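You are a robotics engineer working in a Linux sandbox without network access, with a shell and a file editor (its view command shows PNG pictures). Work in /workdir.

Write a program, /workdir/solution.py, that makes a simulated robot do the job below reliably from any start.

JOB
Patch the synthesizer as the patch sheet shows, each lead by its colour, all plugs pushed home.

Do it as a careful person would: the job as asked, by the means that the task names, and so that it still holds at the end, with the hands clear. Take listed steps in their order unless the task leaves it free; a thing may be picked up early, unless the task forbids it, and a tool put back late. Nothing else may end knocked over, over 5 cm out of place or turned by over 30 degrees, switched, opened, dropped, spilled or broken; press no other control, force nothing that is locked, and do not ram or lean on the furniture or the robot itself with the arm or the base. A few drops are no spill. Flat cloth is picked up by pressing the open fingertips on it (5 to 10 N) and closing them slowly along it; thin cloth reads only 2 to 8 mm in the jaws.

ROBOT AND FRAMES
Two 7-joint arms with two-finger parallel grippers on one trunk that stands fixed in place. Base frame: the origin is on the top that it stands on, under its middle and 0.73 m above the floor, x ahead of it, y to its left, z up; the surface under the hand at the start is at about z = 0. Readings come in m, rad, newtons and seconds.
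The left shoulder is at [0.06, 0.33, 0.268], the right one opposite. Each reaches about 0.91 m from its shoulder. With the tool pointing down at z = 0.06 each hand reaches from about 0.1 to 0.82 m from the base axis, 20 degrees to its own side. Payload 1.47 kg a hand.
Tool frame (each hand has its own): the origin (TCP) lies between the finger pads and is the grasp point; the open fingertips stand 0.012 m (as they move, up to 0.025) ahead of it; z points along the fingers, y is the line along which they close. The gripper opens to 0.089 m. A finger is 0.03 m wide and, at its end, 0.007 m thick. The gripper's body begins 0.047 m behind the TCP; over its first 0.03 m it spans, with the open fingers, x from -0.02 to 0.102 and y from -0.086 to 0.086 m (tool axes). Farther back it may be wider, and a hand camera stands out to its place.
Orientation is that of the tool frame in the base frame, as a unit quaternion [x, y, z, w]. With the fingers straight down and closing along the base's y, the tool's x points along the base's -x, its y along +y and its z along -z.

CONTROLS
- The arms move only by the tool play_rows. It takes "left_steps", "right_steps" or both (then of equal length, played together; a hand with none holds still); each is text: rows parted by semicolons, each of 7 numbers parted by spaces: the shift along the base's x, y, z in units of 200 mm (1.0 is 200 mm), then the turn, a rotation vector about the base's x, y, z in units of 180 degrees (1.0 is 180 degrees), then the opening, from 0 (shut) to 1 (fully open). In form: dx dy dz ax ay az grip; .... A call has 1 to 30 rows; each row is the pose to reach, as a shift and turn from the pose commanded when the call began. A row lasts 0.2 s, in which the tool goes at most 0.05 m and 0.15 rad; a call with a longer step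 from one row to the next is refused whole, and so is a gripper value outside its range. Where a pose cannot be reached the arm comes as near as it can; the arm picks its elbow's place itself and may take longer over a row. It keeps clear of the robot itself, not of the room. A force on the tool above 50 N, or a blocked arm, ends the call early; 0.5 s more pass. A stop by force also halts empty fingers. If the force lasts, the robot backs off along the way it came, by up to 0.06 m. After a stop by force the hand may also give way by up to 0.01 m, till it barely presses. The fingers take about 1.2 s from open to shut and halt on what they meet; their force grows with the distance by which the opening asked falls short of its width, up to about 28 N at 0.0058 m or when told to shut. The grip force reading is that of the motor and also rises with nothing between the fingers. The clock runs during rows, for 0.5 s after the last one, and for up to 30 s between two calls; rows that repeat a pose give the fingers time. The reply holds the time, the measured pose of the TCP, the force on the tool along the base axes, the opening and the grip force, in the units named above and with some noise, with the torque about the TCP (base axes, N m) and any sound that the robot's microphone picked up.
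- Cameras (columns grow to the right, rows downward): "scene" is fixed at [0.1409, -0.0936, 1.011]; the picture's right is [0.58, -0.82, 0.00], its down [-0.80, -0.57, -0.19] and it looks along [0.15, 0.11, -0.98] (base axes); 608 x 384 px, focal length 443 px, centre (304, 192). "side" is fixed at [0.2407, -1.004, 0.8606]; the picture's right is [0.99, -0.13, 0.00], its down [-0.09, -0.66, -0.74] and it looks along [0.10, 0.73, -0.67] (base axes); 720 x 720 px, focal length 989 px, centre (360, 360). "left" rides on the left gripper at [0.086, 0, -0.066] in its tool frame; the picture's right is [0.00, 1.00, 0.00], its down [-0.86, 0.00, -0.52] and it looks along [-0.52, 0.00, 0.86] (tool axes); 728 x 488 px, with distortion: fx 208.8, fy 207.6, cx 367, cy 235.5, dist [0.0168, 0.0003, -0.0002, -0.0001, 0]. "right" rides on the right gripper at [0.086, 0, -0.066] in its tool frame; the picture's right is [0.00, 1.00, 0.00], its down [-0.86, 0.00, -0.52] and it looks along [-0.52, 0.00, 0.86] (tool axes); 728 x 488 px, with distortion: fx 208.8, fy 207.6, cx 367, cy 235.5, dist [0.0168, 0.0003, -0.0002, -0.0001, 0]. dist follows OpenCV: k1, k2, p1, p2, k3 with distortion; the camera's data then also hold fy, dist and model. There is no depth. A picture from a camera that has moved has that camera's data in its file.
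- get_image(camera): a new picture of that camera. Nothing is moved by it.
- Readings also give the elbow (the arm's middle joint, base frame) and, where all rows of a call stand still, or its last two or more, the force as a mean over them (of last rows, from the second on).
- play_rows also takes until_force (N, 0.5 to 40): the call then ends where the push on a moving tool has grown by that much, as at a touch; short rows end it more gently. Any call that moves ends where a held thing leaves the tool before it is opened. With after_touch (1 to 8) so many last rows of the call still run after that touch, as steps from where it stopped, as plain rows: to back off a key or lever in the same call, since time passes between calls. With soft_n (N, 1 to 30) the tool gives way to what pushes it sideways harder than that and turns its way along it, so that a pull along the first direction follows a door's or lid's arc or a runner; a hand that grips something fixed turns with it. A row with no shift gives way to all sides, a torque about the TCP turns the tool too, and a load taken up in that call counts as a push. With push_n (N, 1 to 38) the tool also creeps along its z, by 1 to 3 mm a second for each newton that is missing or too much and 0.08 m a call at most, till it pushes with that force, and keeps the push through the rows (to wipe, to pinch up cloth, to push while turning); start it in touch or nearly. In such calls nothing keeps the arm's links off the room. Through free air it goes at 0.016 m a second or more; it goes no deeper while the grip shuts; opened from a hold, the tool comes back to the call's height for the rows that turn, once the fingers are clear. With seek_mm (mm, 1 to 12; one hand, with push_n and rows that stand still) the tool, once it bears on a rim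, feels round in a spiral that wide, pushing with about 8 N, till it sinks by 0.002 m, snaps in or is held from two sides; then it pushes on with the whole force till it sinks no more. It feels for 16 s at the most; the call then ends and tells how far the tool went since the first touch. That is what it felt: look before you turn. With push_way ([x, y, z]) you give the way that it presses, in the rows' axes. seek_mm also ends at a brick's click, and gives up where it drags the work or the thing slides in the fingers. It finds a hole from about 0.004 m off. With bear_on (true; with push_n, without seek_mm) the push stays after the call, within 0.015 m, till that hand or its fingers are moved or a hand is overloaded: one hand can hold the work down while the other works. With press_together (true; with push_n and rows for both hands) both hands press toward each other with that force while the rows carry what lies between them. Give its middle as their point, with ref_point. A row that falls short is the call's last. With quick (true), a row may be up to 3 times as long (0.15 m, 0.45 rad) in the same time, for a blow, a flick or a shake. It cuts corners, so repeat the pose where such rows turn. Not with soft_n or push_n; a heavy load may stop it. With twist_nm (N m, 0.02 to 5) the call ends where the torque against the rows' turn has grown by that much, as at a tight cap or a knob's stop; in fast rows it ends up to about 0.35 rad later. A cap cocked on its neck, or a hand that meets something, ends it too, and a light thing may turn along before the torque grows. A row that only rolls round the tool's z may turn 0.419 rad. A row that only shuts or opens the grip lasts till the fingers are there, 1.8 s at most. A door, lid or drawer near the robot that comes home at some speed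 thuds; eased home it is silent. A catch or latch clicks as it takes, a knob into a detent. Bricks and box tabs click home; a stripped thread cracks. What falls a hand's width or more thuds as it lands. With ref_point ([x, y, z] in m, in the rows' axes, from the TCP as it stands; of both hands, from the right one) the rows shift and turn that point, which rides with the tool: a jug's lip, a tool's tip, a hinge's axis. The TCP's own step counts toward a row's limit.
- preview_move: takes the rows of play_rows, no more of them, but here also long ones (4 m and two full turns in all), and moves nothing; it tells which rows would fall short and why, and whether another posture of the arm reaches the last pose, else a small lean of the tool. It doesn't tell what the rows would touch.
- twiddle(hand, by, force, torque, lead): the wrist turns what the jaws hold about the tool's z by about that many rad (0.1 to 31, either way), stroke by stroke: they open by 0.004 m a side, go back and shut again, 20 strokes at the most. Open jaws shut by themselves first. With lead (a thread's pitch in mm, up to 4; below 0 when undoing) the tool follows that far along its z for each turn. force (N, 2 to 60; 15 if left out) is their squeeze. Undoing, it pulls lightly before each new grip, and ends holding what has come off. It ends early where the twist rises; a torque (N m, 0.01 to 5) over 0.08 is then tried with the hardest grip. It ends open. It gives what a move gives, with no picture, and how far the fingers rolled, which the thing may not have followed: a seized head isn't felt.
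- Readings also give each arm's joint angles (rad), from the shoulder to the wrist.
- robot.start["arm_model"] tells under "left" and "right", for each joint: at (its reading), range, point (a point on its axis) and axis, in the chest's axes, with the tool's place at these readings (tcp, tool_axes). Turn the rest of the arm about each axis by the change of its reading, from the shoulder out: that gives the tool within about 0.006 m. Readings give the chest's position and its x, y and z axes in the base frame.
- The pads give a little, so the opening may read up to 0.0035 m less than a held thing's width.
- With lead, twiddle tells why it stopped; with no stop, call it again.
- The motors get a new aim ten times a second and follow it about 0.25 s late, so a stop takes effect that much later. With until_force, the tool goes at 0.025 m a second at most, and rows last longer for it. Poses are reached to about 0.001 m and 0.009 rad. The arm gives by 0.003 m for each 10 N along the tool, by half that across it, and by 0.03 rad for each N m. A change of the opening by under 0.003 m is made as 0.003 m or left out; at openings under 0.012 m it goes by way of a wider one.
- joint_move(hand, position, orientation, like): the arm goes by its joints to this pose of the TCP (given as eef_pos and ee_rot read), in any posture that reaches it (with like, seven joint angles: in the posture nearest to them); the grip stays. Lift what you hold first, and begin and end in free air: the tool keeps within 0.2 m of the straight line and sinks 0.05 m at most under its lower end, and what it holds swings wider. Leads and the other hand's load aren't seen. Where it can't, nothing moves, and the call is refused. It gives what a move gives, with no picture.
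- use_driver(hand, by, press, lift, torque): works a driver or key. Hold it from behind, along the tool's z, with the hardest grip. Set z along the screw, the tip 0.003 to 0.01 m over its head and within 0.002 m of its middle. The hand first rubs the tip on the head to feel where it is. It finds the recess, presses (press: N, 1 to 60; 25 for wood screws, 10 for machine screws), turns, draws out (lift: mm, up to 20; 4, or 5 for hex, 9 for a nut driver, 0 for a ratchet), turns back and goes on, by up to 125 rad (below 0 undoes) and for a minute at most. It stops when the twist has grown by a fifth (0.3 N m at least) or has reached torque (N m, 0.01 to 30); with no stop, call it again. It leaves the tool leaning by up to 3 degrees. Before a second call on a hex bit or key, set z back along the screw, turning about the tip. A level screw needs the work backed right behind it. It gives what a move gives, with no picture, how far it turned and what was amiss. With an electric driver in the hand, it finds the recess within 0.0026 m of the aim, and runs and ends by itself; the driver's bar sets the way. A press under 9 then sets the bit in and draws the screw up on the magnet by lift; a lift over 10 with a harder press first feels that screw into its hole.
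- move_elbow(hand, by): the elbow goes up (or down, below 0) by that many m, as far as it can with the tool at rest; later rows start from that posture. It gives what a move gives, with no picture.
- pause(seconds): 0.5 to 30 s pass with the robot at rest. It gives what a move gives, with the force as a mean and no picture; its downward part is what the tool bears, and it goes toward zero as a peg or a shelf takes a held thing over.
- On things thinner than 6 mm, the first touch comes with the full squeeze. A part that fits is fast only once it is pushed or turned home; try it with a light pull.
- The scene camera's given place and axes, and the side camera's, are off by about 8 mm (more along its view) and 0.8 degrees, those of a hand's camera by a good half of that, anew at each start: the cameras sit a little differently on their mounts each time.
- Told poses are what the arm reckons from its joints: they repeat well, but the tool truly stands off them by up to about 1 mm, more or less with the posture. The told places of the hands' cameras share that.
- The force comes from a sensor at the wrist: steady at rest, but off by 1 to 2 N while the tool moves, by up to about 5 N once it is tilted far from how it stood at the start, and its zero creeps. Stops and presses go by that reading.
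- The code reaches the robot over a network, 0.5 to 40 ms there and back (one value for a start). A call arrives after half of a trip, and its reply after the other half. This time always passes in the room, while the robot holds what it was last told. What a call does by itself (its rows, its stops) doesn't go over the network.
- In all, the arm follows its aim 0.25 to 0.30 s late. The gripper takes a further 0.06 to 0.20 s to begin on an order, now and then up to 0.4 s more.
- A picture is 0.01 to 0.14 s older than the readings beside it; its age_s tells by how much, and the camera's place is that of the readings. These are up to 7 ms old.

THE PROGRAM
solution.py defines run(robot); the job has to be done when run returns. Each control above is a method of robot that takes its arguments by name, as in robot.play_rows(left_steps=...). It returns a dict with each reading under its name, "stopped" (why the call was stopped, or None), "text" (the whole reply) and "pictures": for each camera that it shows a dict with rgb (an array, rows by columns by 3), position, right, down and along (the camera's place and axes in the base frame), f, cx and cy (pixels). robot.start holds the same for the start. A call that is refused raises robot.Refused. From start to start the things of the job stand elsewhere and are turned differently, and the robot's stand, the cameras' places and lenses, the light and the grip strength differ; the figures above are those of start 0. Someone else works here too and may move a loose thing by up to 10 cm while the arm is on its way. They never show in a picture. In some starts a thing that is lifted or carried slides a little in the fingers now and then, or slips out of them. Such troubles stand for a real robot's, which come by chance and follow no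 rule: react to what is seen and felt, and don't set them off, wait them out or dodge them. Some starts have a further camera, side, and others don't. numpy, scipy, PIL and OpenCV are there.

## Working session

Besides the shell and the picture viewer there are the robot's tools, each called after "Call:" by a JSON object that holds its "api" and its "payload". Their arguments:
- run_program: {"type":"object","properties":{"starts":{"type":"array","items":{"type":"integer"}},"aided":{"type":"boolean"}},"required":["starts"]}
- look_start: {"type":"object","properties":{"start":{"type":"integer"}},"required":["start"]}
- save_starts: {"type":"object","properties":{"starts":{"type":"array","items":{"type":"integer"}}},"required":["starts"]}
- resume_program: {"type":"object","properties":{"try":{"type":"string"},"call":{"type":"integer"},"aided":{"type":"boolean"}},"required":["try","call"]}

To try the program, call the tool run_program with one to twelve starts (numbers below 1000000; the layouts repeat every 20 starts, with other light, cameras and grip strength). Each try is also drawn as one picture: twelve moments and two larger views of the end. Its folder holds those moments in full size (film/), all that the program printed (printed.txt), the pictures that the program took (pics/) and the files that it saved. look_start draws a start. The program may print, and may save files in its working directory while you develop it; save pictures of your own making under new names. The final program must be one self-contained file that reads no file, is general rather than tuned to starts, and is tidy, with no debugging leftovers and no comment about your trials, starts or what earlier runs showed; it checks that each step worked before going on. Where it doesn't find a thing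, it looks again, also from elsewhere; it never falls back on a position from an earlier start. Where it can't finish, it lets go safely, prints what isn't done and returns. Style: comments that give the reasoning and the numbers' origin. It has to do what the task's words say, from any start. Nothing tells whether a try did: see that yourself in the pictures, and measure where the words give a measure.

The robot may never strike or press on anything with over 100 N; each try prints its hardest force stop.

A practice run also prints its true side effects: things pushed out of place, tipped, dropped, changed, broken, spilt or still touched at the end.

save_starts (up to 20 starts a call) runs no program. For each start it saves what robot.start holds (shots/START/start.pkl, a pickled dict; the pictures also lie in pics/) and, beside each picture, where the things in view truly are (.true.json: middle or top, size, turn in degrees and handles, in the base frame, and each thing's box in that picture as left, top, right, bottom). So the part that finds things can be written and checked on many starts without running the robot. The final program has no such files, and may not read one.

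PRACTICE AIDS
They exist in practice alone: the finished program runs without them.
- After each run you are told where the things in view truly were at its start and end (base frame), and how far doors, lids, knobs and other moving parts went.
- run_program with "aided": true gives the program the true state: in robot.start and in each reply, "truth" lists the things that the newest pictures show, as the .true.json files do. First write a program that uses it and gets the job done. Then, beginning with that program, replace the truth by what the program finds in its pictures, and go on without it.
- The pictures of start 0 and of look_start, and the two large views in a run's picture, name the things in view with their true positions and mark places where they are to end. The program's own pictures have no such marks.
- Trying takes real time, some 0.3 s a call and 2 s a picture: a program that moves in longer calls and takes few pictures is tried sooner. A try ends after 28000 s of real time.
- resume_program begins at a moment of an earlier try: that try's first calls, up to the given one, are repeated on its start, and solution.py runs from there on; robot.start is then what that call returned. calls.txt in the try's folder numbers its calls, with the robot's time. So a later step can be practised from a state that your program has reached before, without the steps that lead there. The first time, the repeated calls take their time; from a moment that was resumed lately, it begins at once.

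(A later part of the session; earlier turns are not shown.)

```bash
cd /workdir && head -440 src/d_job.py
```

```text
# -------------------------------------------------------------------------------- planning

# How to take a plug: the tool's pose and opening, the arm's posture, the plug in the tool, how
# far the pads reach down past its axis, and whether they take it by one of its thin ends.
Grip = namedtuple("Grip", "hand tool joints opening plug held depth thin cost")

# Where the tail of a held plug's mate is, and how far from it the held one's may go.
Leash = namedtuple("Leash", "at length")

# Kinds of grip: the lean over the cord, the station along the plug, and the hand's turn.
# Leaning far, the fingers' corner takes the rear of the barrel and the plug can go straight in.
LEANING = [(lean, -0.010, 0) for lean in (40, 45, 50, 55, 60)]
STEEP = list(itertools.product((-25, -12, 0, 12, 25), [-0.004], (0, 180)))
BY_BARREL = LEANING + STEEP
# A plug that is hemmed in is first drawn out by its pin, or else by the sleeve on its cord.
BY_PIN = [(lean, 0.036, flip) for lean, _, flip in STEEP]
BY_SLEEVE = [(lean, -0.036, flip) for lean, _, flip in STEEP]

HOVER = 0.015  # the plug's tip over the panel when a carry ends


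def in_tool(tool, plug):
    """A plug as the closing fingers set it: in the plane midway between them."""
    return Plug(to_frame(tool, plug.centre) * (1, 0, 1), unit(plug.axis @ tool.axes * (1, 0, 1)))


def in_world(tool, held):
    return Plug(to_world(tool, held.centre), tool.axes @ held.axis)


def compose(frame, pose):
    return Pose(to_world(frame, pose.at), frame.axes @ pose.axes)


def backed(tool, by):
    return Pose(tool.at - by * tool.axes[:, 2], tool.axes)


def frame_of(plug):
    """A frame on a plug with x along it and y level."""
    level = np.cross(Z, plug.axis)
    y = unit(level) if np.linalg.norm(level) > 0.05 else Y
    x = unit(plug.axis - y * (plug.axis @ y))
    return Pose(plug.centre, np.column_stack([x, y, np.cross(x, y)]))


def find_grips(hand, plug, kinds):
    """The grips of these kinds that have room and that the arm can take."""
    scene, frame, thin = hand.scene, frame_of(plug), kinds in (BY_PIN, BY_SLEEVE)
    lying = plug.centre[2] - scene.ground(plug.centre[None])[0] < 0.011
    rolls = (0, -4, 4) if lying else (0, -10, 10, -25, 25, -45, 45)
    if abs(plug.axis[2]) > 0.7:
        rolls = range(-180, 180, 20)
    tools, costs, grips = [], [], []
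    for (lean, station, flip), roll, skew in itertools.product(kinds, rolls, (0, -8, 8)):
        # A skewed hand swivels the plug into line as it closes.
        axes = frame.axes @ turn(Z, skew) @ turn(X, roll) @ turn(Y, 180 - lean) @ turn(Z, 180)
        # The plug's axis crosses the pads at this point, 12 mm above their lowest corner.
        x, slope = -0.0105 * np.clip(lean / 35, -1, 1), np.radians(abs(lean))
        cross = np.array([x, 0, 0.025 - (0.012 - (0.0155 - abs(x)) * np.sin(slope)) / np.cos(slope)])
        tools.append(Pose(plug.centre + station * plug.axis - axes @ cross, axes @ turn(Z, flip)))
        costs.append(0.04 * abs(skew) + 0.01 * abs(roll)
                     + 0.02 * abs(lean - (54 if kinds is LEANING else 0)))
    tools = stack(tools)
    for narrowness, opening in enumerate((0.023, 0.014) if thin else (0.030, 0.023, 0.020)):
        tips = carry_points(tools, gripper_points(opening)[:16])
        lift = np.maximum((scene.ground(tips, 0.004) + 0.001 - tips[..., 2]).max(axis=1), 0)
        depths = 0.012 - lift * frame.axes[2, 2]
        poses = Pose(tools.at + lift[:, None] * Z, tools.axes)
        fit = np.flatnonzero((depths > (0.0015 if thin else 0.0042)) & (lift < 0.012))
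        room = scene.hand_room(Pose(poses.at[fit], poses.axes[fit]), opening, plug)
        fit, room = fit[room > 0.003], room[room > 0.003]
        if not len(fit):
            continue
        joints, awkward = hand.best_postures(Pose(poses.at[fit], poses.axes[fit]), hand.other.parked[None])
        blind = behind_case(scene.synth, plug.centre + 0.008 * Z,
                            poses.at[fit] + poses.axes[fit] @ CAMERA.at)
        totals = (np.array(costs)[fit] + awkward + blind + 3 * shortfall(room, 0.009)
                  + 4 * shortfall(depths[fit], 0.007) + 0.5 * narrowness ** 2)
        for tips in scene.failed_grips:
            off = np.linalg.norm(poses.at[fit] + 0.025 * poses.axes[fit, :, 2] - tips, axis=1)
            totals += 2 * (off < 0.015) + 1.5 * (off < 0.06)
        for i, posture, total in zip(fit, joints, totals):
            if np.isfinite(total):
                tool = Pose(poses.at[i], poses.axes[i])
                grips.append(Grip(hand, tool, posture, opening, plug, in_tool(tool, plug),
                                  depths[i], thin, total))
    return grips


def plan_approach(hand, tool, joints):
    """The postures that go over the cords and straight down toward a pose, or None.

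    They end 3 cm above it at least, and with the hand still higher than a seated plug.
    """
    near = raised(tool, max(OVER_PLUGS - to_world(tool, hand.outline)[:, 2].min(), 0.03))
    first = blend(tool, near)
    ascent, cost = hand.route(first + blend(near, raised(near, hand.headroom(near))), joints)
    way = hand.way_to(ascent[-1], 30) if np.isfinite(cost) else None
    return None if way is None else np.concatenate([way, ascent[len(first) - 1:-1][::-1]])


def upright(held, place, yaw):
    """The tool pose that stands a held plug upright with its tip at a place."""
    tilt = np.degrees(np.arctan2(held.axis[0], held.axis[2]))
    axes = turn(Z, yaw) @ DOWN @ turn(Y, -tilt)
    return Pose(place - axes @ (held.centre + TIP * held.axis), axes)


def pushing_pose(place, yaw):
    """The tool pose with the fingertips on the shoulder of a plug that is home at a place."""
    return Pose(place + (COLLAR - SHOULDER + 0.025) * Z, turn(Z, yaw) @ DOWN)


def low_way(scene, start, goal, held, but=None):
    """Poses that take a held plug from one tool pose to another, and the cost of their detour.

    The way is kept as low as there is room for, if need be by a bow toward the robot, as a high
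    way would hoist the lead's other plug.
    """
    lifts, ways = np.arange(0, 0.24, 0.015), []
    straight = blend(start, goal, held.centre)
    heights = np.array([to_world(pose, held.centre)[2] for pose in straight])
    stems = np.concatenate([scene.plug_obstacles(but), scene.cord_stems()])
    for bow in (0, 0.03, 0.06):
        poses = [Pose(pose.at - bow * np.sin(np.pi * (i + 1) / len(straight)) * X, pose.axes)
                 for i, pose in enumerate(straight)]
        tools = stack([raised(pose, lift) for pose in poses for lift in lifts])
        plug = carry_points(tools, plug_points(held))
        apart = np.linalg.norm(plug[:, ::3, None] - stems, axis=-1).min(axis=(1, 2), initial=np.inf)
        bent = gripper_distances(tools, 0.015, scene.cord_stems()).min(axis=1, initial=np.inf)
        room = np.min([scene.hand_room(tools, 0.015, but), scene.room(plug).min(axis=1) - 0.005,
                       apart - 0.01, bent + 0.005], axis=0).reshape(len(poses), -1)
        # Near its end the way needs no more room than the end itself has.
        needed = np.minimum(0.018, room[-1, 0] - 0.002 + 0.004 * np.arange(len(poses))[::-1])
        tight = room < needed[:, None]
        least = np.where(tight.any(axis=1), len(lifts) - tight[:, ::-1].argmax(axis=1), 0) * 0.015
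        wanted = heights + np.maximum(least, np.append(least[1:], 0))
        # Go up once and down once.
        wanted = np.minimum(np.maximum.accumulate(wanted), np.maximum.accumulate(wanted[::-1])[::-1])
        marks = [start, raised(start, max(wanted[0] - heights[0], 0.025)),
                 *(raised(pose, max(lift, 0.025 - 0.008 * i))
                   if i < 4 else raised(pose, lift)
                   for i, (pose, lift) in enumerate(zip(poses, wanted - heights))), goal]
        ways.append((through(marks), 20 * (wanted.max() - heights[-1]) + 8 * bow))
    return min(ways, key=lambda way: way[1])


def high_way(scene, start, goal, held, leash):
    """The like, but straight up, over the loops as far as the lead's length allows, and down."""
    tail, marks = held.centre + TAIL * held.axis, []
    outline = np.concatenate([gripper_points(0.015), plug_points(held)])
    for pose in (start, *blend(start, goal, tail)):
        away, lowest = to_world(pose, tail) - leash.at, to_world(pose, outline)[:, 2].min()
        spare = np.sqrt(max(leash.length ** 2 - away[0] ** 2 - away[1] ** 2, 0)) - away[2]
        marks.append(raised(pose, np.clip(spare, OVER_CORDS - lowest, scene.ceiling - lowest)))
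    return through([start, *marks, goal]), 0


def plan_carry(hand, start, joints, held, jack, leash=None, but=None):
    """The best way from a tool pose to the hover over a jack: its cost, its poses and the hand's
    yaw at its end. It is the high way if a leash is given, and else the low one."""
    scene, place, yaws = hand.scene, hand.scene.jack(jack), np.arange(-180, 180, 10)
    tools = stack([upright(held, place + (COLLAR - TIP) * Z, yaw) for yaw in yaws])
    room = scene.hand_room(tools, 0.027, but)
    bent = shortfall(gripper_distances(tools, 0.027, scene.cord_stems()), 0.02).sum(axis=1)
    over_panel = scene.ground(carry_points(tools, CAMERA.at[None]))[:, 0] > BOARD_Z
    postures, costs = hand.best_postures(tools, hand.other.parked[None])
    costs += (3 * shortfall(room, 0.01) + 0.1 * bent + 0.5 * over_panel
              + 0.3 * np.nan_to_num(np.abs(postures[:, 6] - joints[6])))
    costs[room < 0.003] = np.inf
    plans = [(np.inf, None, None)]
    for i in np.argsort(costs)[:14]:
        if costs[i] < plans[-1][0] and len(plans) < 3:
            goal = upright(held, place + HOVER * Z, yaws[i])
            poses, cost = (high_way(scene, start, goal, held, leash) if leash else
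                           low_way(scene, start, goal, held, but))
            cost += costs[i] + hand.route(poses, joints)[1]
            if cost < plans[-1][0]:
                plans.append((cost, poses, yaws[i]))
    return plans[-1]


def along_plug(held):
    """In the holder's frame, its pose with the fingers along the barrel, 13 mm short of the collar."""
    axes = np.column_stack([np.cross(Y, held.axis), Y, held.axis])
    return Pose(held.centre + (0.0055 - 0.025) * held.axis, axes)


def vice_poses(held):
    """In the holder's frame, the other hand's poses on the pin, 8 mm clear of the collar.

    It closes at right angles to the holder, so its pads set the plug in just that plane in which
    it can slide between the holder's.
    """
    return [Pose(held.centre + 0.042 * held.axis - 0.014 * z,
                 np.column_stack([held.axis, np.cross(z, held.axis), z])) for z in (Y, -Y)]


def plan_meetings(holder, leash):
    """The holder's pose, the other hand's posture some way short of a vice pose, and which that is.

    The plug and the other hand form a V over the cords. The best meeting comes first.
    """
    scene, held, along = holder.scene, holder.held, along_plug(holder.held)
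    tools, vices, choices, costs = [], [], [], []
    for choice, vice in enumerate(vice_poses(held)):
        down, across = unit(held.axis + vice.axes[:, 2]), unit(held.axis - vice.axes[:, 2])
        own = np.column_stack([across, np.cross(down, across), down])
        points = np.concatenate([holder.outline, to_world(vice, gripper_points(0.04))]) - held.centre
        for bearing, tilt, lean in itertools.product(range(50, 131, 20), (-15, 0, 15), range(-40, 41, 20)):
            axes = turn(Z, holder.side * bearing) @ turn(Y, tilt) @ turn(X, lean) @ DOWN @ own.T
            if axes[2, 2] > -0.25:
                continue
            for x, y in itertools.product((0.29, 0.36), (-0.08, 0, 0.08)):
                place = np.array([x, scene.synth.at[1] + y, 0])
                tail = place + TAIL * axes @ held.axis - leash.at
                spare = np.sqrt(max(leash.length ** 2 - tail[0] ** 2 - tail[1] ** 2, 0)) - tail[2]
                drop = -(points @ axes[2]).min()
                place[2] = np.clip(spare, OVER_CORDS + drop, scene.ceiling + drop)
                sunk = scene.ceiling + drop - place[2]
                tools.append(Pose(place - axes @ held.centre, axes))
                vices.append(backed(compose(tools[-1], vice), max(0.08, 0.02 + 1.7 * sunk)))
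                choices.append(choice)
                costs.append(4 * np.linalg.norm(place - leash.at) + 40 * sunk)
    before, awkward = holder.best_postures(stack(tools))
    costs = costs + awkward + 0.3 * np.nan_to_num(np.abs(before - holder.joints).max(axis=1))
    fit = np.argsort(costs)[:min(200, np.isfinite(costs).sum())]
    if not len(fit):
        return []
    after, later = holder.best_postures(stack([compose(tools[i], along) for i in fit]))
    helping, also = holder.other.best_postures(stack([vices[i] for i in fit]), before[fit])
    totals = costs[fit] + later + also + np.nan_to_num(np.abs(after - before[fit]).max(axis=1)) ** 2 / 4
    return [(tools[fit[k]], helping[k], choices[fit[k]])
            for k in np.argsort(totals)[:30] if np.isfinite(totals[k])]


# --------------------------------------------------------------------------------- the job

class Job:
    def __init__(self, robot):
        self.robot, self.reading, self.scene = robot, robot.start, Scene()
        self.left, self.right = self.hands = Hand(self, "left"), Hand(self, "right")
        self.left.other, self.right.other = self.right, self.left
        self.patch = {}
        self.leash = LEASH   # shortened whenever the lead in hand tugs
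        self.proud = []        # the jacks whose plugs were seen not to be home
        self.doubtful = False  # whether a plug that was put in may have come out again
        self.last_seen = {}  # colour: where to look first for its loose plugs

    def call(self, control, **arguments):
        try:
            self.reading = getattr(self.robot, control)(**arguments)
        except self.robot.Refused as refusal:
            raise Trouble(f"the robot refused a move: {refusal}") from None
        self.doubtful |= heard(self.reading, "pop")

    def hand_for(self, point):
        return self.left if point[1] > 0 else self.right

    def free_jacks(self):
        return [jack for jack in JACKS if jack not in self.scene.seated]

    def pose_hand(self, hand, at, axes):
        joints, cost = hand.best_postures(stack([Pose(np.asarray(at), axes)]))
        if not np.isfinite(cost[0]):
            raise Trouble(f"the {hand.name} hand cannot get there")
        hand.travel(joints[0])

    # ---- finding things

    def find_synth(self):
        """Find the panel, from where the hands are or else from other places."""
        views = [hand.look() for hand in self.hands]
        for hand in self.hands:
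            hand.grip(0.03)
        spots = iter(itertools.product((0.36, 0.28, 0.46), (0.12, -0.12, 0.25, -0.25)))
        while True:
            score, synth = max((find_panel(view, list(JACKS)) for view in views), key=lambda e: e[0])
            if score > 0.66:
                break
            spot = next(spots, None)
            if spot is None:
                raise Trouble("the synthesizer is nowhere to be seen")
            hand = self.hand_for(spot)
            self.pose_hand(hand, (*spot, 0.27), turn(Z, 20 * hand.side) @ DOWN)
            views = [hand.look()]
        self.scene.synth = synth
        self.scene.wall = synth.at[1] + BOARD[1][1] + BOARD_TO_WALL
        for hand in self.hands:
            hand.choose_parking()

    def calibrate(self):
        """Fit both cameras' mounts, from views of the panel with the hand turned and tilted."""
        sightings = []
        middle = to_world(self.scene.synth, (-0.035, 0, PANEL_Z))
        for hand in self.hands:
            hand.other.park()
            for yaw, pitch, roll in ((0, 0, 0), (60, -10, 0), (20, -30, 0), (-20, 10, -20)):
                axes = turn(Z, hand.side * yaw) @ turn(Y, pitch) @ turn(X, hand.side * roll) @ DOWN
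                eye = middle - 0.23 * axes @ CAMERA.axes @ unit(np.array([0, -0.35, 1]))
                try:
                    self.pose_hand(hand, eye - axes @ CAMERA.at, axes)
                except Trouble:
                    continue
                view = hand.look()
                self.follow_synth(view, 0.012)
                sightings.append((view, find_rings(view, self.scene.synth, JACKS, 0.014)))
        self.scene.synth, miss = fit_panel(sightings, self.scene.synth,
                                           [hand.camera for hand in self.hands])
        for hand in self.hands:
            views = [view for view, rings in sightings if view.camera is hand.camera and len(rings) > 7]
            if len(views) < 2 or miss > 0.5:
                raise Trouble("the cameras could not be calibrated")
            balance_white(views[0], self.scene.synth)

    def follow_synth(self, view, reach=0.006):
        """Check the synthesizer's place in a view, and follow it if it has been moved.

        Gives True if it is found, False if it is missed, and None if the view cannot tell.
        """
        scene, synth, free = self.scene, self.scene.synth, self.free_jacks()
        slants = {jack: angle_between(view.at - scene.jack(jack), Z) for jack in free}
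        jacks = [jack for jack in free if view.shows(scene.jack(jack)) and slants[jack] < 60]
        rings = find_rings(view, synth, jacks, reach)
        if len(rings) > max(len(jacks) / 3, 1):
            # From a low angle, a small error in height would pass for a shift.
            rings = {jack: pixel for jack, pixel in rings.items() if slants[jack] < 50}
        elif len(jacks) < 3:
            return None
        else:
            # The jacks repeat every 5 cm, so only a view of nearly all tells a new place.
            synth = find_panel(view, free)[1]
            seen, rings = len(rings), find_rings(view, synth, free, 0.008)
            if len(rings) < max(len(free) - 2, seen + 2, 3):
                return None if seen else False
        if len(rings) > 2:
            synth, spots = fit_panel([(view, rings)], synth)[0], [JACKS[jack] for jack in rings]
            # The arm's told pose is itself off by a millimetre.
            if np.linalg.norm(to_world(synth, spots) - to_world(scene.synth, spots), axis=1).mean() > 0.002:
                scene.synth = synth
        return True

    def refind_synth(self):
        """Look down on the panel from several places, until its jacks are made out."""
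        for bearing, height in ((180, 80), (-120, 65), (120, 65), (180, 55), (-60, 70), (60, 70)):
            way = turn(Z, bearing) @ turn(Y, -height) @ X
            hand = self.left if 0 < bearing < 180 else self.right
            hand.other.park()
            view = hand.look_at(self.scene.synth.at + PANEL_Z * Z, 0.36,
                                lambda ways: angle_between(ways, way) / 10)
            if self.follow_synth(view):
                return
        raise Trouble("the synthesizer's jacks cannot be made out")

    def find_patch(self):
        """Read the sheet, from in front of it and, if that fails, from other places."""
        for x, y, z, pitch in ((0.13, 0, 0.38, -28), (0.08, 0.1, 0.38, -33), (0.08, -0.1, 0.38, -33),
                               (0.15, 0, 0.42, -20), (0.02, 0, 0.36, -38)):
            at = to_world(self.scene.synth, (x, y, z))
            hand = self.left if y > 0 else self.right
            try:
                hand.other.park()
                self.pose_hand(hand, at, self.scene.synth.axes @ turn(Y, pitch) @ DOWN)
                self.scene.sheet, self.patch = read_sheet(hand.look(), self.scene.synth)
                return
            except Trouble as trouble:
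                print(f"Reading the sheet: {trouble}.")
        raise Trouble("the patch sheet could not be read")

    def may_be_loose(self, points):
        """Where a loose plug can be: not in the case, the sheet or a jack."""
        scene = self.scene
        # The sheet's coloured marks would pass for plugs, were places close before it allowed.
        free = (scene.room(points) > 0.003) & (points[:, 2] < 0.15)
        free &= (scene.room(points + 0.02 * X) > 0) | (points[:, 0] < scene.synth.at[0] + 0.1) | (points[:, 2] < 0.025)
        for jack in scene.seated:
            free &= segment_distance(points, scene.jack(jack), scene.jack(jack) + 0.04 * Z) > 0.013
        return free

    def look_round(self, hand, target, count=2):
        """Views of a place from well apart, from the open side of it."""
        outward = unit((target - self.scene.synth.at) * (1, 1, 0) + 4 * 0.1 * Z)
        views = []
        for _ in range(count):
            def dislike(ways):
                return angle_between(ways, outward) / 40 + sum(
                    4 * shortfall(angle_between(ways, view.at - target), 40) for view in views)
            views.append(hand.look_at(target, 0.27, dislike))
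        return views

    def survey(self):
        """Note where each lead's plugs lie."""
        for hand in self.hands:
            views = self.look_round(hand, to_world(self.scene.synth, (-0.09, hand.side * 0.26, 0.016)))
            for colour in self.patch:
                plugs = find_plugs(views, colour, self.scene.synth, self.may_be_loose)
                if len(plugs) > len(self.scene.loose.get(colour, ())):
                    self.scene.loose[colour] = plugs[:2]
                    self.last_seen[colour] = plugs[0].centre
            hand.park()

    def find_loose(self, colour):
        """Look for a lead's loose plugs where they last were, then all round the synthesizer."""
        scene = self.scene
        spots = [to_world(scene.synth, spot) for spot in
                 ((-0.05, 0.25, 0.016), (-0.05, -0.25, 0.016), (-0.16, 0, 0.016), (0, 0, 0.075),
                  (0.14, 0.15, 0.016), (0.14, -0.15, 0.016))]
        if colour in self.last_seen:
            first = self.last_seen[colour]
            spots = [first] + sorted(spots, key=lambda spot: np.linalg.norm(spot - first))
        for spot in spots:
            hand = self.hand_for(spot)
            try:
                hand.other.park()
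                views = self.look_round(hand, spot, 3)
            except Trouble as trouble:
                print(f"Looking for the {colour} lead: {trouble}.")
                continue
            for other in self.patch:
                missing = 2 - list(scene.seated.values()).count(other)
                near = [plug for plug in scene.loose.get(other, ())
                        if np.linalg.norm(plug.centre - spot) < 0.2]
                if missing and (near or other == colour):
                    plugs = find_plugs(views, other, scene.synth, self.may_be_loose)[:missing]
                    scene.loose[other] = [self.settled(plug) for plug in plugs]
                    if plugs:
                        self.last_seen[other] = plugs[0].centre
            if scene.loose.get(colour):
                return scene.loose[colour]
        raise Trouble(f"no loose {colour} plug is to be seen")

    def settled(self, plug):
        """A plug that is seen lying flat, within the error of seeing, is taken to do so."""
        height = self.scene.ground(plug.centre[None])[0] + BARREL_RADIUS
        if abs(plug.centre[2] - height) < 0.002 and abs(plug.axis[2]) < 0.07:
            return Plug(np.append(plug.centre[:2], height), unit(plug.axis * (1, 1, 0)))
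        return plug

    # ---- handling a plug
```

```bash
cd /workdir && tail -n +441 src/d_job.py
```

```text
    def grips_on(self, plugs, kinds):
        """Both hands' grips on these plugs, best first; a hand rather keeps to its own side."""
        grips = [grip._replace(cost=grip.cost + 1.5 * (hand is not self.hand_for(plug.centre)))
                 for hand in self.hands for plug in plugs for grip in find_grips(hand, plug, kinds)]
        return sorted(grips, key=lambda grip: grip.cost)

    def choose_grip(self, plugs):
        """The best grip on one of these plugs, and the way to it."""
        grips = []
        for kinds, extra, enough in ((BY_BARREL, 0, 5), (BY_PIN, 4, 6), (BY_SLEEVE, 5, np.inf)):
            grips += [grip._replace(cost=grip.cost + extra) for grip in self.grips_on(plugs, kinds)]
            grips.sort(key=lambda grip: grip.cost)
            tried = []
            while grips and grips[0].cost < enough and len(tried) < 60:
                grip = grips.pop(0)
                # Where one grip has no way to it, those with much the same posture have none.
                if not any(np.abs(grip.joints - joints).max() < 0.15 for joints in tried):
                    path = plan_approach(*grip[:3])
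                    if path is not None:
                        return grip, path
                    tried.append(grip.joints)
        raise Trouble("a plug lies where no grip has room")

    def choose_direct(self, plugs, jacks):
        """The best grip, way to it and jack for taking a plug straight to a jack, or None."""
        scene, kinds, options = self.scene, {}, []
        for grip in self.grips_on(plugs, LEANING):
            # Of the many like grips, try a few that differ in the wrist's turn or in their lean.
            found = kinds.setdefault((grip.hand, id(grip.plug)), set())
            kind = (grip.joints[6] > 0, round(grip.held.axis[0], 1))
            path = None if kind in found or len(found) == 3 else plan_approach(*grip[:3])
            if path is None:
                continue
            found.add(kind)
            outlying = np.linalg.norm(grip.plug.centre - scene.synth.at)
            for jack in jacks:
                # The lead's other plug should be left in the open, not dragged to the case.
                drag = max(np.linalg.norm(other.centre - scene.jack(jack)) * (other is not grip.plug)
                           for other in plugs)
                options.append((grip.cost + 30 * max(drag - 0.3, 0) + 60 * outlying, grip, path, jack))
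        least, best = np.inf, None
        for cost, grip, path, jack in sorted(options, key=lambda option: option[0]):
            if cost + 2 < least:  # hardly any carry costs less than 2
                cost += plan_carry(*grip[:3], grip.held, jack, but=grip.plug)[0]
                if cost < least:
                    least, best = cost, (grip, path, jack)
        return best

    def take(self, grip, path, colour):
        """Come down over a plug, make sure of it from close by, and close on it."""
        hand, scene, plug, tool = grip.hand, self.scene, grip.plug, grip.tool
        if abs(hand.width - grip.opening) > 0.002:
            hand.grip(grip.opening)
        scene.failed_grips.append(to_world(tool, 0.025 * Z))  # struck off once it has served
        hand.follow(path, 0.005)
        if not hand.creep(blend(hand.pose, raised(tool, 0.03)), touch=4, step=0.004):
            raise Trouble("something is in the hand's way")
        seen, matches = fit_plug([hand.look()], colour, scene.synth, plug)
        if matches[0, 0] > 0.35 and (matches[0, 1] < 0.42 or angle_between(seen.axis, plug.axis) > 15
                                     or np.linalg.norm(seen.centre - plug.centre) > 0.007):
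            scene.failed_grips.pop()
            raise Trouble(f"the {colour} plug is not where it was")
        # Feel for the ground, which the fingertips are to clear by a millimetre.
        if hand.slide(raised(tool, 0.02), step=0.002, touch=3) or hand.feel_down(0.0235):
            hand.slide(raised(hand.pose, 0.0008))
        if hand.pose.at[2] - tool.at[2] > max(grip.depth - 0.0015, 0.0015):
            raise Trouble("something lies under the fingers")
        hand.close_on(plug, grip.thin)
        scene.loose[colour] = [other for other in scene.loose[colour] if other is not grip.plug]

    def draw_out(self, hand, colour):
        """Lay the held plug down near by, where it has room all round."""
        scene, start, leash = self.scene, hand.pose, self.leash_of(colour)
        plug = in_world(start, hand.held)
        if scene.ground(plug.centre[None])[0] > BOARD_Z:
            self.let_go(hand, colour)
            return
        shifts = np.array([length * turn(Z, bearing) @ X for length in (0.05, 0.08, 0.11)
                           for bearing in range(0, 360, 15)])
        points = (plug_points(plug) + shifts[:, None]) * (1, 1, 0)
        apart = np.linalg.norm(points[:, :, None] - scene.plug_obstacles() * (1, 1, 0), axis=-1)
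        room = box_distance(to_frame(scene.synth, points), CASE).min(axis=1)
        stretch = np.linalg.norm(plug.centre + shifts - leash.at, axis=1) - (leash.length - 0.03)
        costs = (3 * shortfall(room, 0.06) + 3 * shortfall(apart.min(axis=(1, 2), initial=1), 0.04)
                 + 5 * np.linalg.norm(shifts, axis=1) + 30 * np.maximum(stretch, 0)
                 + (np.ptp(scene.ground(points), axis=1) > 0))
        for shift in shifts[np.argsort(costs)]:
            end = Pose(start.at + shift + 0.022 * Z, start.axes)
            poses = through([start, raised(start, 0.022), end])
            ascent = blend(end, raised(end, hand.headroom(end)))
            if (scene.hand_room(stack(poses), hand.opening).min() > 0.002
                    and np.isfinite(hand.route(poses + ascent, hand.joints)[1])):
                self.last_seen[colour] = plug.centre + shift
                self.carry(hand, poses)
                break
        hand.feel_down(0.035)
        hand.grip(0.02)
        hand.rise()

    def leash_of(self, colour):
        """The leash on a held plug, from its mate in a jack or lying loose."""
        scene = self.scene
        ends = [scene.jack(jack) + (COLLAR - TAIL) * Z for jack, own in scene.seated.items() if own == colour]
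        ends += [plug.centre for plug in scene.loose[colour]]
        return Leash(ends[0] if ends else self.last_seen[colour], self.leash)

    def carry(self, hand, poses, back=3):
        """Take the held plug through the poses, and tell whether it got there without a tug."""
        if hand.creep(poses, back=back):
            return True
        print("A cord has tugged at the hand.")
        self.leash -= 0.035
        if self.leash < LEASH - 0.15:
            raise Trouble("the cord is caught")
        return False

    def carry_to_any(self, hand, colour, goals):
        """Take the held plug the high way to the first goal that can be reached; gives its index."""
        for i, goal in enumerate(goals):
            poses = high_way(self.scene, hand.pose, goal, hand.held, self.leash_of(colour))[0]
            if np.isfinite(hand.route(poses, hand.joints)[1]):
                return i if self.carry(hand, poses) else None
        raise Trouble(f"the {hand.name} arm finds no way for the plug")

    def regrip(self, hand, colour):
        """While the other hand holds the pin like a vice, swing the fingers in line with the plug."""
        vice = hand.other
        vice.grip(0.04)
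        for skip in range(0, 24, 4):
            meetings = plan_meetings(hand, self.leash_of(colour))[skip:]
            i = self.carry_to_any(hand, colour, [meeting[0] for meeting in meetings])
            if i is None:
                continue
            _, waiting, choice = meetings[i]
            on_pin = compose(hand.pose, vice_poses(hand.held)[choice])
            closing, cost = vice.route(blend(vice.arm.tool_at(waiting), on_pin), waiting)
            swing = blend(hand.pose, compose(hand.pose, along_plug(hand.held)), hand.held.centre)
            if np.isfinite(cost) and np.isfinite(hand.route(swing, hand.joints, closing[-1:])[1]):
                path = vice.way_to(waiting, 60)
                if path is not None:
                    break
        else:
            raise Trouble("the hands find no place to meet")
        vice.follow(path)
        self.probe()
        vice.glide(backed(on_pin, 0.03))
        if vice.slide(on_pin, step=0.005, touch=6):
            raise Trouble("something is in the other hand's way")
        vice.close_on(in_world(hand.pose, hand.held), thin=True)
        plug = in_world(vice.pose, vice.held)
        along, pivot = compose(hand.pose, along_plug(in_tool(hand.pose, plug))), hand.held.centre
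        hand.grip(0.026)
        hand.glide(along, pivot)
        hand.slide(along)
        hand.close_on(plug)
        vice.grip(0.03)
        vice.glide(backed(vice.pose, 0.07))
        vice.park()

    def bring(self, hand, colour, jack, low):
        """Carry the held plug to the hover over a jack; gives the hand's yaw there."""
        scene = self.scene
        for _ in range(6):
            leash, synth = None if low else self.leash_of(colour), scene.synth
            _, poses, yaw = plan_carry(hand, hand.pose, hand.joints, hand.held, jack, leash)
            if poses is None and not low:
                break
            # A loop that has caught on the low way comes off if all of that way is retraced.
            if poses is not None and self.carry(hand, poses, len(poses) if low else 3):
                if self.follow_synth(hand.look()) is False:
                    raise Trouble("the synthesizer is not where it was")
                if np.linalg.norm(scene.jack(jack) - to_world(synth, JACKS[jack])) < 0.008:
                    return yaw
            low = False
        raise Trouble("the arm cannot carry the plug to its jack")

    def find_hole(self, hand, jack, yaw):
        """Feel for a jack with the plug's tip, and tell whether it went in.

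        The plug may have tilted between the pads, which the hand's camera cannot see, so the tip
        is tried mostly along that line. It only taps, as rubbing would tilt the plug further.
        """
        place, axes = self.scene.jack(jack), turn(Z, yaw)
        taps = itertools.product(np.linspace(-0.012, 0.012, 11), (0, 0.002, -0.002), [0.004])
        for tap in sorted(taps, key=lambda tap: np.hypot(tap[0], 2.5 * tap[1]))[:21]:
            hand.slide(upright(hand.held, place + axes @ tap, yaw), step=0.004, touch=4)
            # With 8 N, the jack's chamfer draws in a tip that is up to 1.5 mm off.
            hand.feel_down(0.0135, step=0.0006, touch=8)
            self.probe()
            depth = place[2] + TIP - in_world(hand.pose, hand.held).centre[2]
            if depth > 0.0055:  # beside a jack's ring, the tip sinks by 3 mm
                if abs(tap[0]) > 0.003:
                    # With its tip held, the plug turns upright as the hand goes back over it.
                    hand.slide(Pose(hand.pose.at - tap[0] * axes[:, 0], hand.pose.axes),
                               step=0.001, touch=5)
                return True
            hand.slide(raised(hand.pose, 0.004 + max(depth, 0)))
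        return False

    def insert(self, hand, colour, jack, low):
        """Put the held plug into a jack. If the tip misses it, the plug is set anew in the grip."""
        yaw = self.bring(hand, colour, jack, low)
        if not self.find_hole(hand, jack, yaw):
            print(f"The {colour} plug did not find its jack.")
            self.regrip(hand, colour)
            yaw = self.bring(hand, colour, jack, low=False)
            if not self.find_hole(hand, jack, yaw):
                raise Trouble(f"the {colour} plug does not find its jack")
        # A light push takes the pin 19 mm down to the jack's spring, and a firm one past it.
        for force in (9, 22):
            snapped = hand.press(force, 5, seek_mm=2.5)
            self.probe()
            hand.check(touch=True)
            if snapped:
                break
            off = in_world(hand.pose, hand.held).centre - self.scene.jack(jack)
            if off[2] > TIP - 0.012 or np.linalg.norm(off[:2]) > 0.005:
                hand.hop(raised(hand.pose, 0.005), hand.joints)
                raise Trouble(f"the {colour} plug does not go in")
        self.scene.seated[jack] = colour
        hand.grip(0.026)
        if not snapped:
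            self.push_home(hand, jack, yaw)
        self.leave(hand, colour)

    def probe(self, look=False):
        pass

    def push_home(self, hand, jack, yaw):
        """Push a standing plug by its shoulder, with the fingers half closed on either side."""
        home = pushing_pose(self.scene.jack(jack), yaw)
        for force in (30, 38):
            hand.glide(raised(home, 0.022), 0.025 * Z)
            hand.slide(raised(home, 0.022))
            hand.grip(0.0105)
            snapped = hand.press(force, 20, soft_n=3)
            proud = hand.pose.at[2] - home.at[2]
            hand.grip(0.026)
            if snapped or abs(proud) < 0.003:
                return
        self.doubtful = True

    def leave(self, hand, colour):
        """Take the fingers off a seated plug and up, without pulling at a cord.

        A cord that runs round a finger catches on the pad's upper edge, so the hand first steps
        away from the side on which the cord passes.
        """
        hand.hop(raised(hand.pose, 0.008), hand.joints)
        hand.grip(0.036)
        view, start = hand.look(), hand.pose
        fingers = [(0.0155, side * (0.023 + 0.2 * max(-0.01 - z, 0)), z)
                   for side in (-1, 1) for z in np.arange(-0.06, 0.012, 0.001)]
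        in_front = view.lookup(view.mask(colour), to_world(start, fingers)).max() > 0.5
        away = unit(start.axes[:, 0] * (1, 1, 0)) * (-1 if in_front else 1)
        hand.slide(Pose(start.at + 0.035 * away + 0.012 * Z, start.axes), touch=3)
        hand.rise()

    def lay_down(self, hand, colour):
        """Put the held plug on the board beside the case, as near level as the grip allows."""
        scene, held = self.scene, hand.held
        tilt = np.degrees(np.arctan2(held.axis[0], held.axis[2]))
        lean = np.clip(np.copysign(90, tilt) - tilt, -50, 50)
        other_end = self.leash_of(colour).at
        tools, costs = [], []
        for x, y, yaw in itertools.product((-0.1, -0.04), (-0.28, -0.23, 0.23, 0.28), range(0, 360, 30)):
            spot, axes = to_world(scene.synth, (x, y, BOARD_Z)), turn(Z, yaw) @ DOWN @ turn(Y, lean)
            low = ((hand.outline - held.centre) @ axes[2]).min()
            tools.append(Pose(spot + (0.02 - low) * Z - axes @ held.centre, axes))
            away = spot - other_end
            costs.append(40 * max(np.linalg.norm(away) - 0.28, 0) + angle_between(axes @ held.axis, away) / 60)
        costs += hand.best_postures(stack(tools))[1]
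        costs += 10 * shortfall(scene.hand_room(stack(tools), 0.03), 0.025)
        goals = [tools[i] for i in np.argsort(costs)[:min(12, np.isfinite(costs).sum())]]
        while self.carry_to_any(hand, colour, goals) is None:
            goals = goals[1:]

    def let_go(self, hand, colour):
        """After trouble: set down what is in the fingers, and take the hand up."""
        if hand.held is not None and hand.width > 0.003:
            hand.span = hand.width
            try:
                self.leash = LEASH - 0.05
                self.lay_down(hand, colour)
            except Trouble as trouble:
                print(f"Laying the {colour} plug down: {trouble}.")
            hand.span = 0
            with contextlib.suppress(Trouble):  # whatever stops it, the plug is as low as it goes
                hand.feel_down(hand.pose.at[2])
        if hand.held is not None:
            self.last_seen[colour] = in_world(hand.pose, hand.held).centre * (1, 1, 0) + 0.016 * Z
        if hand.asked < 0.02:
            hand.grip(0.028)
        hand.rise()

    def plug_in(self, colour):
        """Put one of a lead's loose plugs into one of its empty jacks."""
        jacks = [jack for jack in self.patch[colour] if jack not in self.scene.seated]
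        self.leash = LEASH
        self.refind_synth()
        plugs = self.find_loose(colour)
        for plug, jack in itertools.product(plugs, jacks):
            miss = segment_distance(self.scene.jack(jack), *plug_points(plug, COLLAR, TIP)[[0, -1]])
            if miss < 0.004 and angle_between(plug.axis, -Z) < 10:
                # It stands in its jack already; the inspection will tell whether it is home.
                self.scene.seated[jack], self.doubtful = colour, True
                self.scene.loose[colour] = [other for other in plugs if other is not plug]
                return
        for hand in self.hands:
            hand.park()
        direct = self.choose_direct(plugs, jacks) if len(jacks) == 2 else None
        grip, path = direct[:2] if direct else self.choose_grip(plugs)
        self.take(grip, path, colour)
        if direct:
            self.insert(grip.hand, colour, direct[2], low=True)
        elif grip.thin:
            self.draw_out(grip.hand, colour)
        else:
            self.regrip(grip.hand, colour)
            jack = min(jacks, key=lambda jack: np.linalg.norm(self.scene.jack(jack) - grip.plug.centre))
            self.insert(grip.hand, colour, jack, low=False)
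        self.scene.failed_grips.pop()

    def inspect(self):
        """Look at the plugs that were put in. Those that are gone are struck off; those that
        stand proud are given as a list of their jacks."""
        scene, views = self.scene, []
        self.refind_synth()
        middle = to_world(scene.synth, (-0.035, 0, HOME_Z))
        for hand in self.hands:
            hand.other.park()
            for bearing in (160, 110):
                way = turn(Z, hand.side * bearing) @ turn(Y, -40) @ X
                views.append(hand.look_at(middle + 0.04 * hand.side * Y, 0.3,
                                          lambda ways: angle_between(ways, way) / 20))
        self.doubtful, self.proud = False, []
        for jack, colour in list(scene.seated.items()):
            home = Plug(scene.jack(jack) + COLLAR * Z, -Z)
            plug, matches = fit_plug(views, colour, scene.synth, home)
            off = plug.centre - home.centre
            plain = matches[matches[:, 0] > 0.35, 1]
            if len(plain) and (np.median(plain) < 0.5 or np.linalg.norm(off[:2]) > 0.004
                               or angle_between(plug.axis, -Z) > 12):
                print(f"The {colour} plug is no longer in its jack.")
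                del scene.seated[jack]
                self.last_seen[colour] = home.centre
            elif off[2] > 0.006:  # before it snaps home, a plug stands 10 mm higher
                self.proud.append(jack)

    def finish_push(self, jack):
        """Come down over a plug that stands proud, and push it home."""
        scene, colour = self.scene, self.scene.seated[jack]
        yaws = np.arange(-180, 180, 15)
        tools = stack([pushing_pose(scene.jack(jack), yaw) for yaw in yaws])
        hand = self.hand_for(scene.jack(jack))
        hand.other.park()
        hand.park()
        joints, costs = hand.best_postures(tools)
        costs += 5 * shortfall(scene.hand_room(tools, 0.036), 0.01)
        for i in np.argsort(costs)[:min(6, np.isfinite(costs).sum())]:
            path = plan_approach(hand, Pose(tools.at[i], tools.axes[i]), joints[i])
            if path is not None:
                hand.grip(0.036)
                hand.follow(path)
                self.push_home(hand, jack, yaws[i])
                self.leave(hand, colour)
                return
        raise Trouble("the hand has no room over its jack")

    def missing(self, colour):
        return [jack for jack in self.patch[colour] if jack not in self.scene.seated]

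    def attempt(self, step, *arguments, colour=None):
        """Do a step. After trouble, leave the hands empty and raised, and tell what it was."""
        try:
            step(*arguments)
            return None
        except Trouble as trouble:
            print(f"Trouble: {trouble}.")
            for hand in sorted(self.hands, key=lambda hand: hand.held is not None):
                try:
                    self.let_go(hand, colour)
                except Trouble as further:
                    print(f"Letting go: {further}.")
            return str(trouble)

    def persist(self, step):
        """Try a step up to three times, and tell whether it worked."""
        return any(self.attempt(step) is None for _ in range(3))

    def remoteness(self, colour):
        """How long a low way a lead's first plug needs; the back row counts as 0.1 m farther."""
        plug = self.last_seen.get(colour, self.scene.synth.at)
        return min(np.linalg.norm(self.scene.jack(jack) - plug) + 0.1 * (jack[0] == "OUT")
                   for jack in self.patch[colour])

    def patch_lead(self, colour):
        """Work at a lead until both plugs are in, or until one trouble has come four times."""
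        troubles = []
        while self.missing(colour) and len(troubles) < 10:
            trouble = self.attempt(self.plug_in, colour, colour=colour)
            troubles.append(trouble)
            if self.doubtful:
                self.persist(self.inspect)
            if trouble and troubles.count(trouble) == 4:
                return

    def patch_all(self):
        # The leads with the longest way go first, while no cords cross it.
        colours = sorted(self.patch, key=self.remoteness, reverse=True)
        for _ in range(4):
            for colour in colours:
                self.patch_lead(colour)
            for jack in self.proud:
                self.attempt(self.finish_push, jack)
            self.doubtful = not self.persist(self.inspect)
            if not self.left_undone():
                return

    def left_undone(self):
        if not self.patch:
            return ["no lead is patched"]
        name = "{} jack {}".format
        return ([f"no {colour} plug is in the {name(row, column + 1)}"
                 for colour in self.patch for row, column in self.missing(colour)]
                + [f"the plug in the {name(row, column + 1)} is not home" for row, column in self.proud]
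                + ["the plugs could not be checked"] * self.doubtful)

    def do(self):
        if all(self.persist(step) for step in (self.find_synth, self.calibrate, self.find_patch)):
            self.attempt(self.survey)  # each plug is looked for again before it is taken
            self.patch_all()
        for hand in self.hands:
            self.attempt(hand.park)


def run(robot):
    job = Job(robot)
    job.do()
    undone = job.left_undone()
    print("Not done: " + "; ".join(undone) + "." if undone else "All four leads are patched.")
```

```bash
cd /workdir && cat dev/debug.py; cat sm; cat sg; cat rs; cat pk; cat dev/ed.py; nproc
```

```text
# ======== development wrapper (not part of the final program) ========
import time as _time, pickle as _pickle, traceback as _tb, os as _os
np.set_printoptions(precision=4, suppress=True, linewidth=220)
_LOG = open('log.txt', 'w'); _VIEWS = []; _T0 = _time.time(); _N = [0]; _COL = [None]
def _log(*a):
    print('[%4.0f]' % (_time.time() - _T0), *a, file=_LOG, flush=True)
_print = print
def print(*a, **k):
    if not k: _log('PRINT', *a)
    _print(*a, **k)
def _truth(job, colour=None):
    if 'truth' not in job.robot.start: return []
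    r = job.robot.preview_move(left_steps='0 0 0 0 0 0 1')
    return [(t['name'][0], t['centre'], t['yaw'], t['tilt']) for t in r.get('truth', []) if 'plug' in t['name'] and (colour is None or colour in t['name'])]
def _fmt(p): return 'c%s ax%s' % (p.centre + 0.0085 * p.axis, p.axis.round(3))
_call = Job.call
def _dcall(self, control, **a):
    try: _call(self, control, **a)
    except Trouble as t:
        _log('  REFUSED', control, a, t); raise
    r = self.reading; h = a.get('hand') or ('left' if 'left_steps' in a else 'right')
    extra = [l.replace('the force on the tool changed by as much as was asked; the commanded pose now l','TOUCH|').split('|')[0][:400] for l in r['text'].split('\n') if not l.startswith(('left_', 'right_', 'chest', 'clock')) and 'joints allow' not in l]
    dq = '' if 'like' not in a else 'dq%.2f' % np.abs(np.array(a['like']) - r[h + '_joint angles']).max()
    _N[0] += 1
    if 'heard' in r['text'] or (r['stopped'] and 'as was asked' not in r['stopped']): _log('  NOTE', 't%.0f' % r['clock'], extra)
    _log('   ', control[:5], h[0], '#%d' % _N[0], 't%.0f' % r['clock'], r[h + '_eef_pos'], 'q', np.round(r[h + '_joint angles'], 2), dq, 'F', r[h + '_wrist_force'], 'w', r[h + '_gripper_width'], a.get('until_force', ''), extra or '')
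Job.call = _dcall
_look = Hand.look
def _dview(self):
    v = _look(self); v.index = len(_VIEWS); picture = v.picture
    _VIEWS.append(dict(hand=self.name, picture={**picture, 'rgb': cv2.imencode('.jpg', picture['rgb'], [cv2.IMWRITE_JPEG_QUALITY, 97, cv2.IMWRITE_JPEG_SAMPLING_FACTOR, cv2.IMWRITE_JPEG_SAMPLING_FACTOR_444])[1]}, mount=self.camera.mount.copy(), gains=self.camera.gains.copy(),
                       grippers=[(tuple(p), w) for p, w in v.grippers], synth=self.scene.synth and tuple(self.scene.synth), seated=dict(self.scene.seated)))
    _log('    view', v.index, self.name, v.at.round(3)); return v
Hand.look = _dview
def _wrap(owner, name, show=None, truth=False):
    f = getattr(owner, name) if owner else globals()[name]
    def g(*a, **k):
        t = _time.time()
        if owner: _log(name, *[x for x in a[1:] if isinstance(x, (str, bool)) or (isinstance(x, tuple) and isinstance(x[0], str))])
        try: r = f(*a, **k)
        except Trouble as e:
            _log('  <-', name, 'TROUBLE', e, _truth(a[0]) if truth else ''); raise
        if show: _log('  <-', name, '%.1fs' % (_time.time() - t), show(a, r))
        if truth: _log('     TRUTH', _truth(a[0], next((x for x in a[1:] if isinstance(x, str)), None)))
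        return r
    setattr(owner, name, g) if owner else globals().__setitem__(name, g)
def _grip(g): return g and '%s %s open %.3f cost %.2f held %s %s q %s' % (g.hand.name, _fmt(g.plug), g.opening, g.cost, g.held.centre, g.held.axis.round(2), g.joints.round(2))
_SHOW = dict(
    calibrate=(lambda a, r: (a[0].scene.synth.at, a[0].scene.synth.axes[1, 0], [(h.camera.mount, h.camera.gains) for h in a[0].hands]), False),
    find_patch=(lambda a, r: (a[0].scene.sheet.at, a[0].patch), False),
    survey=(lambda a, r: {c: [_fmt(p) for p in v] for c, v in a[0].scene.loose.items()}, False),
    find_loose=(lambda a, r: [_fmt(p) for p in r], True), take=(lambda a, r: _fmt(in_world(a[1].hand.pose, a[1].hand.held)), True),
    choose_direct=(lambda a, r: r and (_grip(r[0]), r[2]), False), choose_grip=(lambda a, r: _grip(r[0]), False), draw_out=(None, True),
    find_hole=(lambda a, r: r, False), regrip=(None, False), insert=(None, True), push_home=(None, False), plug_in=(None, False), let_go=(None, False), leave=(None, True), inspect=(None, False), lay_down=(None, False), bring=(lambda a, r: r, False))
def _probe(self, look=False):
    if 'truth' not in self.robot.start: return
    colour = _COL[0]
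    for h in self.hands:
        if h.held is not None:
            if look: h.look()
            _log('  probe', _fmt(in_world(h.pose, h.held)), _truth(self, colour)); return
    _log('  probe', _truth(self, colour))
Job.probe = _probe
for _n, (_s, _t) in _SHOW.items():
    if hasattr(Job, _n): _wrap(Job, _n, _s, _t)
_fs = Job.follow_synth
def _dfs(self, view, *a):
    b = self.scene.synth; r = _fs(self, view, *a)
    if self.scene.synth is not b: _log('  SYNTH MOVED', view.index, self.scene.synth.at - b.at, self.scene.synth.axes[1, 0] - b.axes[1, 0])
    elif not r: _log('  synth', view.index, r)
    return r
Job.follow_synth = _dfs
_wrap(None, 'fit_plug', lambda a, r: ([v.index for v in a[0]], a[1], _fmt(r[0]), r[1].round(2).tolist()))
_plug_in = Job.plug_in; _SNAP = []
def _snap(self, colour):
    sc = self.scene; _COL[0] = colour
    _SNAP.append(dict(clock=self.reading['clock'], synth=tuple(sc.synth), sheet=tuple(sc.sheet), seated=dict(sc.seated), loose={c: [tuple(p) for p in v] for c, v in sc.loose.items()}, wall=sc.wall,
                      patch=self.patch, last=dict(self.last_seen), cams=[(h.camera.mount, h.camera.gains) for h in self.hands]))
    _pickle.dump(_SNAP, open('snaps.pkl', 'wb')); _log('SNAP', len(_SNAP) - 1, 'clock', self.reading['clock'])
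    return _plug_in(self, colour)
Job.plug_in = _snap
_RESUME = None
def _resumed(robot):
    job = Job(robot); d = _pickle.loads(_RESUME); sc = job.scene
    sc.synth, sc.sheet, sc.seated, sc.wall, job.patch, job.last_seen = Pose(*d['synth']), Pose(*d['sheet']), d['seated'], d.get('wall', d['synth'][0][1] + 0.5), d['patch'], d['last']
    sc.loose = {c: [Plug(*p) for p in v] for c, v in d['loose'].items()}
    for h, (m, g) in zip(job.hands, d['cams']): h.camera.mount, h.camera.gains = m, g
    [h.choose_parking() for h in job.hands]; job.patch_all(); [h.park() for h in job.hands]; print(job.left_undone())
_run = run
def run(robot):
    try: (_resumed if robot.start['clock'] > 1 else _run)(robot)
    except Exception:
        _log(_tb.format_exc()); _print(_tb.format_exc()[-700:])
    finally:
        _pickle.dump(_VIEWS, open('views.pkl', 'wb')); _log('END')
#!/usr/bin/env python3
# sm RUN: one line per attempt
import sys,glob,re
for d in sorted(glob.glob('/workdir/runs/%s*'%sys.argv[1])):
    print('==',d.split('/')[-1],end=''); go=False
    try: L=open(d+'/log.txt').read().split('\n')
    except OSError: continue
    for l in L:
        l=re.sub(r'^\[ *\d+\] *','',l); o=None
        if m:=re.match(r'SNAP (\d+) clock (\d+)',l): print('\n%s@%s'%m.groups(),end=' '); go=True
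        elif m:=re.match(r'plug_in (\w+)',l): o=m.group(1)
        elif m:=re.match(r'<- choose_(direct|grip) \S+ \(?.?(left|right)',l): o=m.group(1)[0]+'-'+m.group(2)[0]
        elif m:=re.match(r"find_hole \('(\w+)', (\d)",l): o=''.join(m.groups())
        elif l.startswith('PRINT'): o='"'+l[6:110]+'"'
        elif l.startswith('NOTE'):
            t=re.match(r'NOTE (t\d+)',l).group(1); o=' '.join(re.findall(r"heard: ([^']*)",l)+re.findall(r"'(the \w+ \w+ leant[^']*)",l))
            if 'first touch' in l: o='s'+o
            elif 'stopped' in l: o+=' '+t+' '+re.search(r"stopped[^:]*: ([^;']*)",l).group(1)
        elif l.startswith('play_') and 'first touch' in l and 'stopped' not in l: o='x'
        elif l.startswith('SYNTH') and go: o=l[:50]
        elif re.match(r'(push_home|draw_out|lay_down|inspect|regrip|REFUSED|Traceback|\w*Error|END)',l): o=l.split()[0]
        elif m:=re.match(r'synth \d+ False',l): o=l
        if o: print(o,end=' ')
    print()
#!/bin/bash
# sg RUN SNAP [regex] [width]: the log of one attempt
awk -v s="SNAP $2 " -v e="SNAP $(($2+1)) " 'index($0,s){p=1} index($0,e){p=0} p' /workdir/runs/$1*/log.txt | sed -E "s/^\[ *[0-9]+\] *//; s/'hardest press.*//; s/dq0.0[0-3]//; s/\['stopped in row ([0-9]+) \((left|right) hand\): /[r\1 /; s/  +/ /g" | grep -E "${3:-.}" | cut -c1-${4:-200}
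#!/bin/bash
# rs RUN SNAP [extra.py]: build a debug solution that resumes from a snapshot; prints the call number
cd /workdir; ./build.sh >/dev/null
python3 - "$@" <<'P'
import sys,glob,pickle
d=glob.glob('/workdir/runs/%s*'%sys.argv[1])[0]; s=pickle.load(open(d+'/snaps.pkl','rb'))[int(sys.argv[2])]
t=open('solution.py').read().replace('_RESUME = None','_RESUME = %r'%pickle.dumps(s))
if len(sys.argv)>3: t+=open(sys.argv[3]).read()
open('solution.py','w').write(t)
n=[l.split() for l in open(d+'/calls.txt')]
print(d.split('/')[-1],'clock',s['clock'],[(a[0],a[3]) for a in n if abs(float(a[1])-s['clock'])<0.06])
P
#!/usr/bin/env python3
# pk RUN: the taps of each find_hole
import sys,glob,re
import numpy as np
for d in sorted(glob.glob('/workdir/runs/%s*'%sys.argv[1])):
    print('==',d.split('/')[-1]); on=False
    for l in open(d+'/log.txt'):
        l=re.sub(r'^\[ *\d+\] *','',l)
        if l.startswith('SNAP'): snap=l.split()[1]
        if l.startswith('find_hole'): on=True; name=l[10:].strip(); T=[]
        elif on and l.startswith('play_'): F=re.search(r'F (\[[^]]*\])',l).group(1); row=re.search(r'row (\d+)',l)
        elif on and l.startswith('probe'):
            c=np.array(re.search(r'c\[([^]]*)\]',l).group(1).split(),float); tr=eval(l[l.index('[('):])
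            t=min(tr,key=lambda t:np.linalg.norm(np.array(t[1])-c)); T.append('d%.1f e%s t%d y%d'%((0.1065-c[2])*1e3,((np.array(t[1])-c)*1e3).round().astype(int).tolist(),t[3],t[2]))
        elif on and l.startswith('<- find_hole'): on=False; print(snap,name,l.split()[-1],len(T),T[:3] if len(T)<4 else T[:2]+T[-1:])
A,B,C,D,G='src/a_head.py','src/b_see.py','src/c_move.py','src/d_job.py','dev/debug.py'
def sub(path, a, b, n=1):
    s=open(path).read(); assert s.count(a)>=1, (path,a[:60]); open(path,'w').write(s.replace(a,b,n))
def cut(path, start, end, new=''):
    s=open(path).read(); i=s.index(start); j=s.index(end,i) if end else len(s); open(path,'w').write(s[:i]+new+s[j:])
2
```

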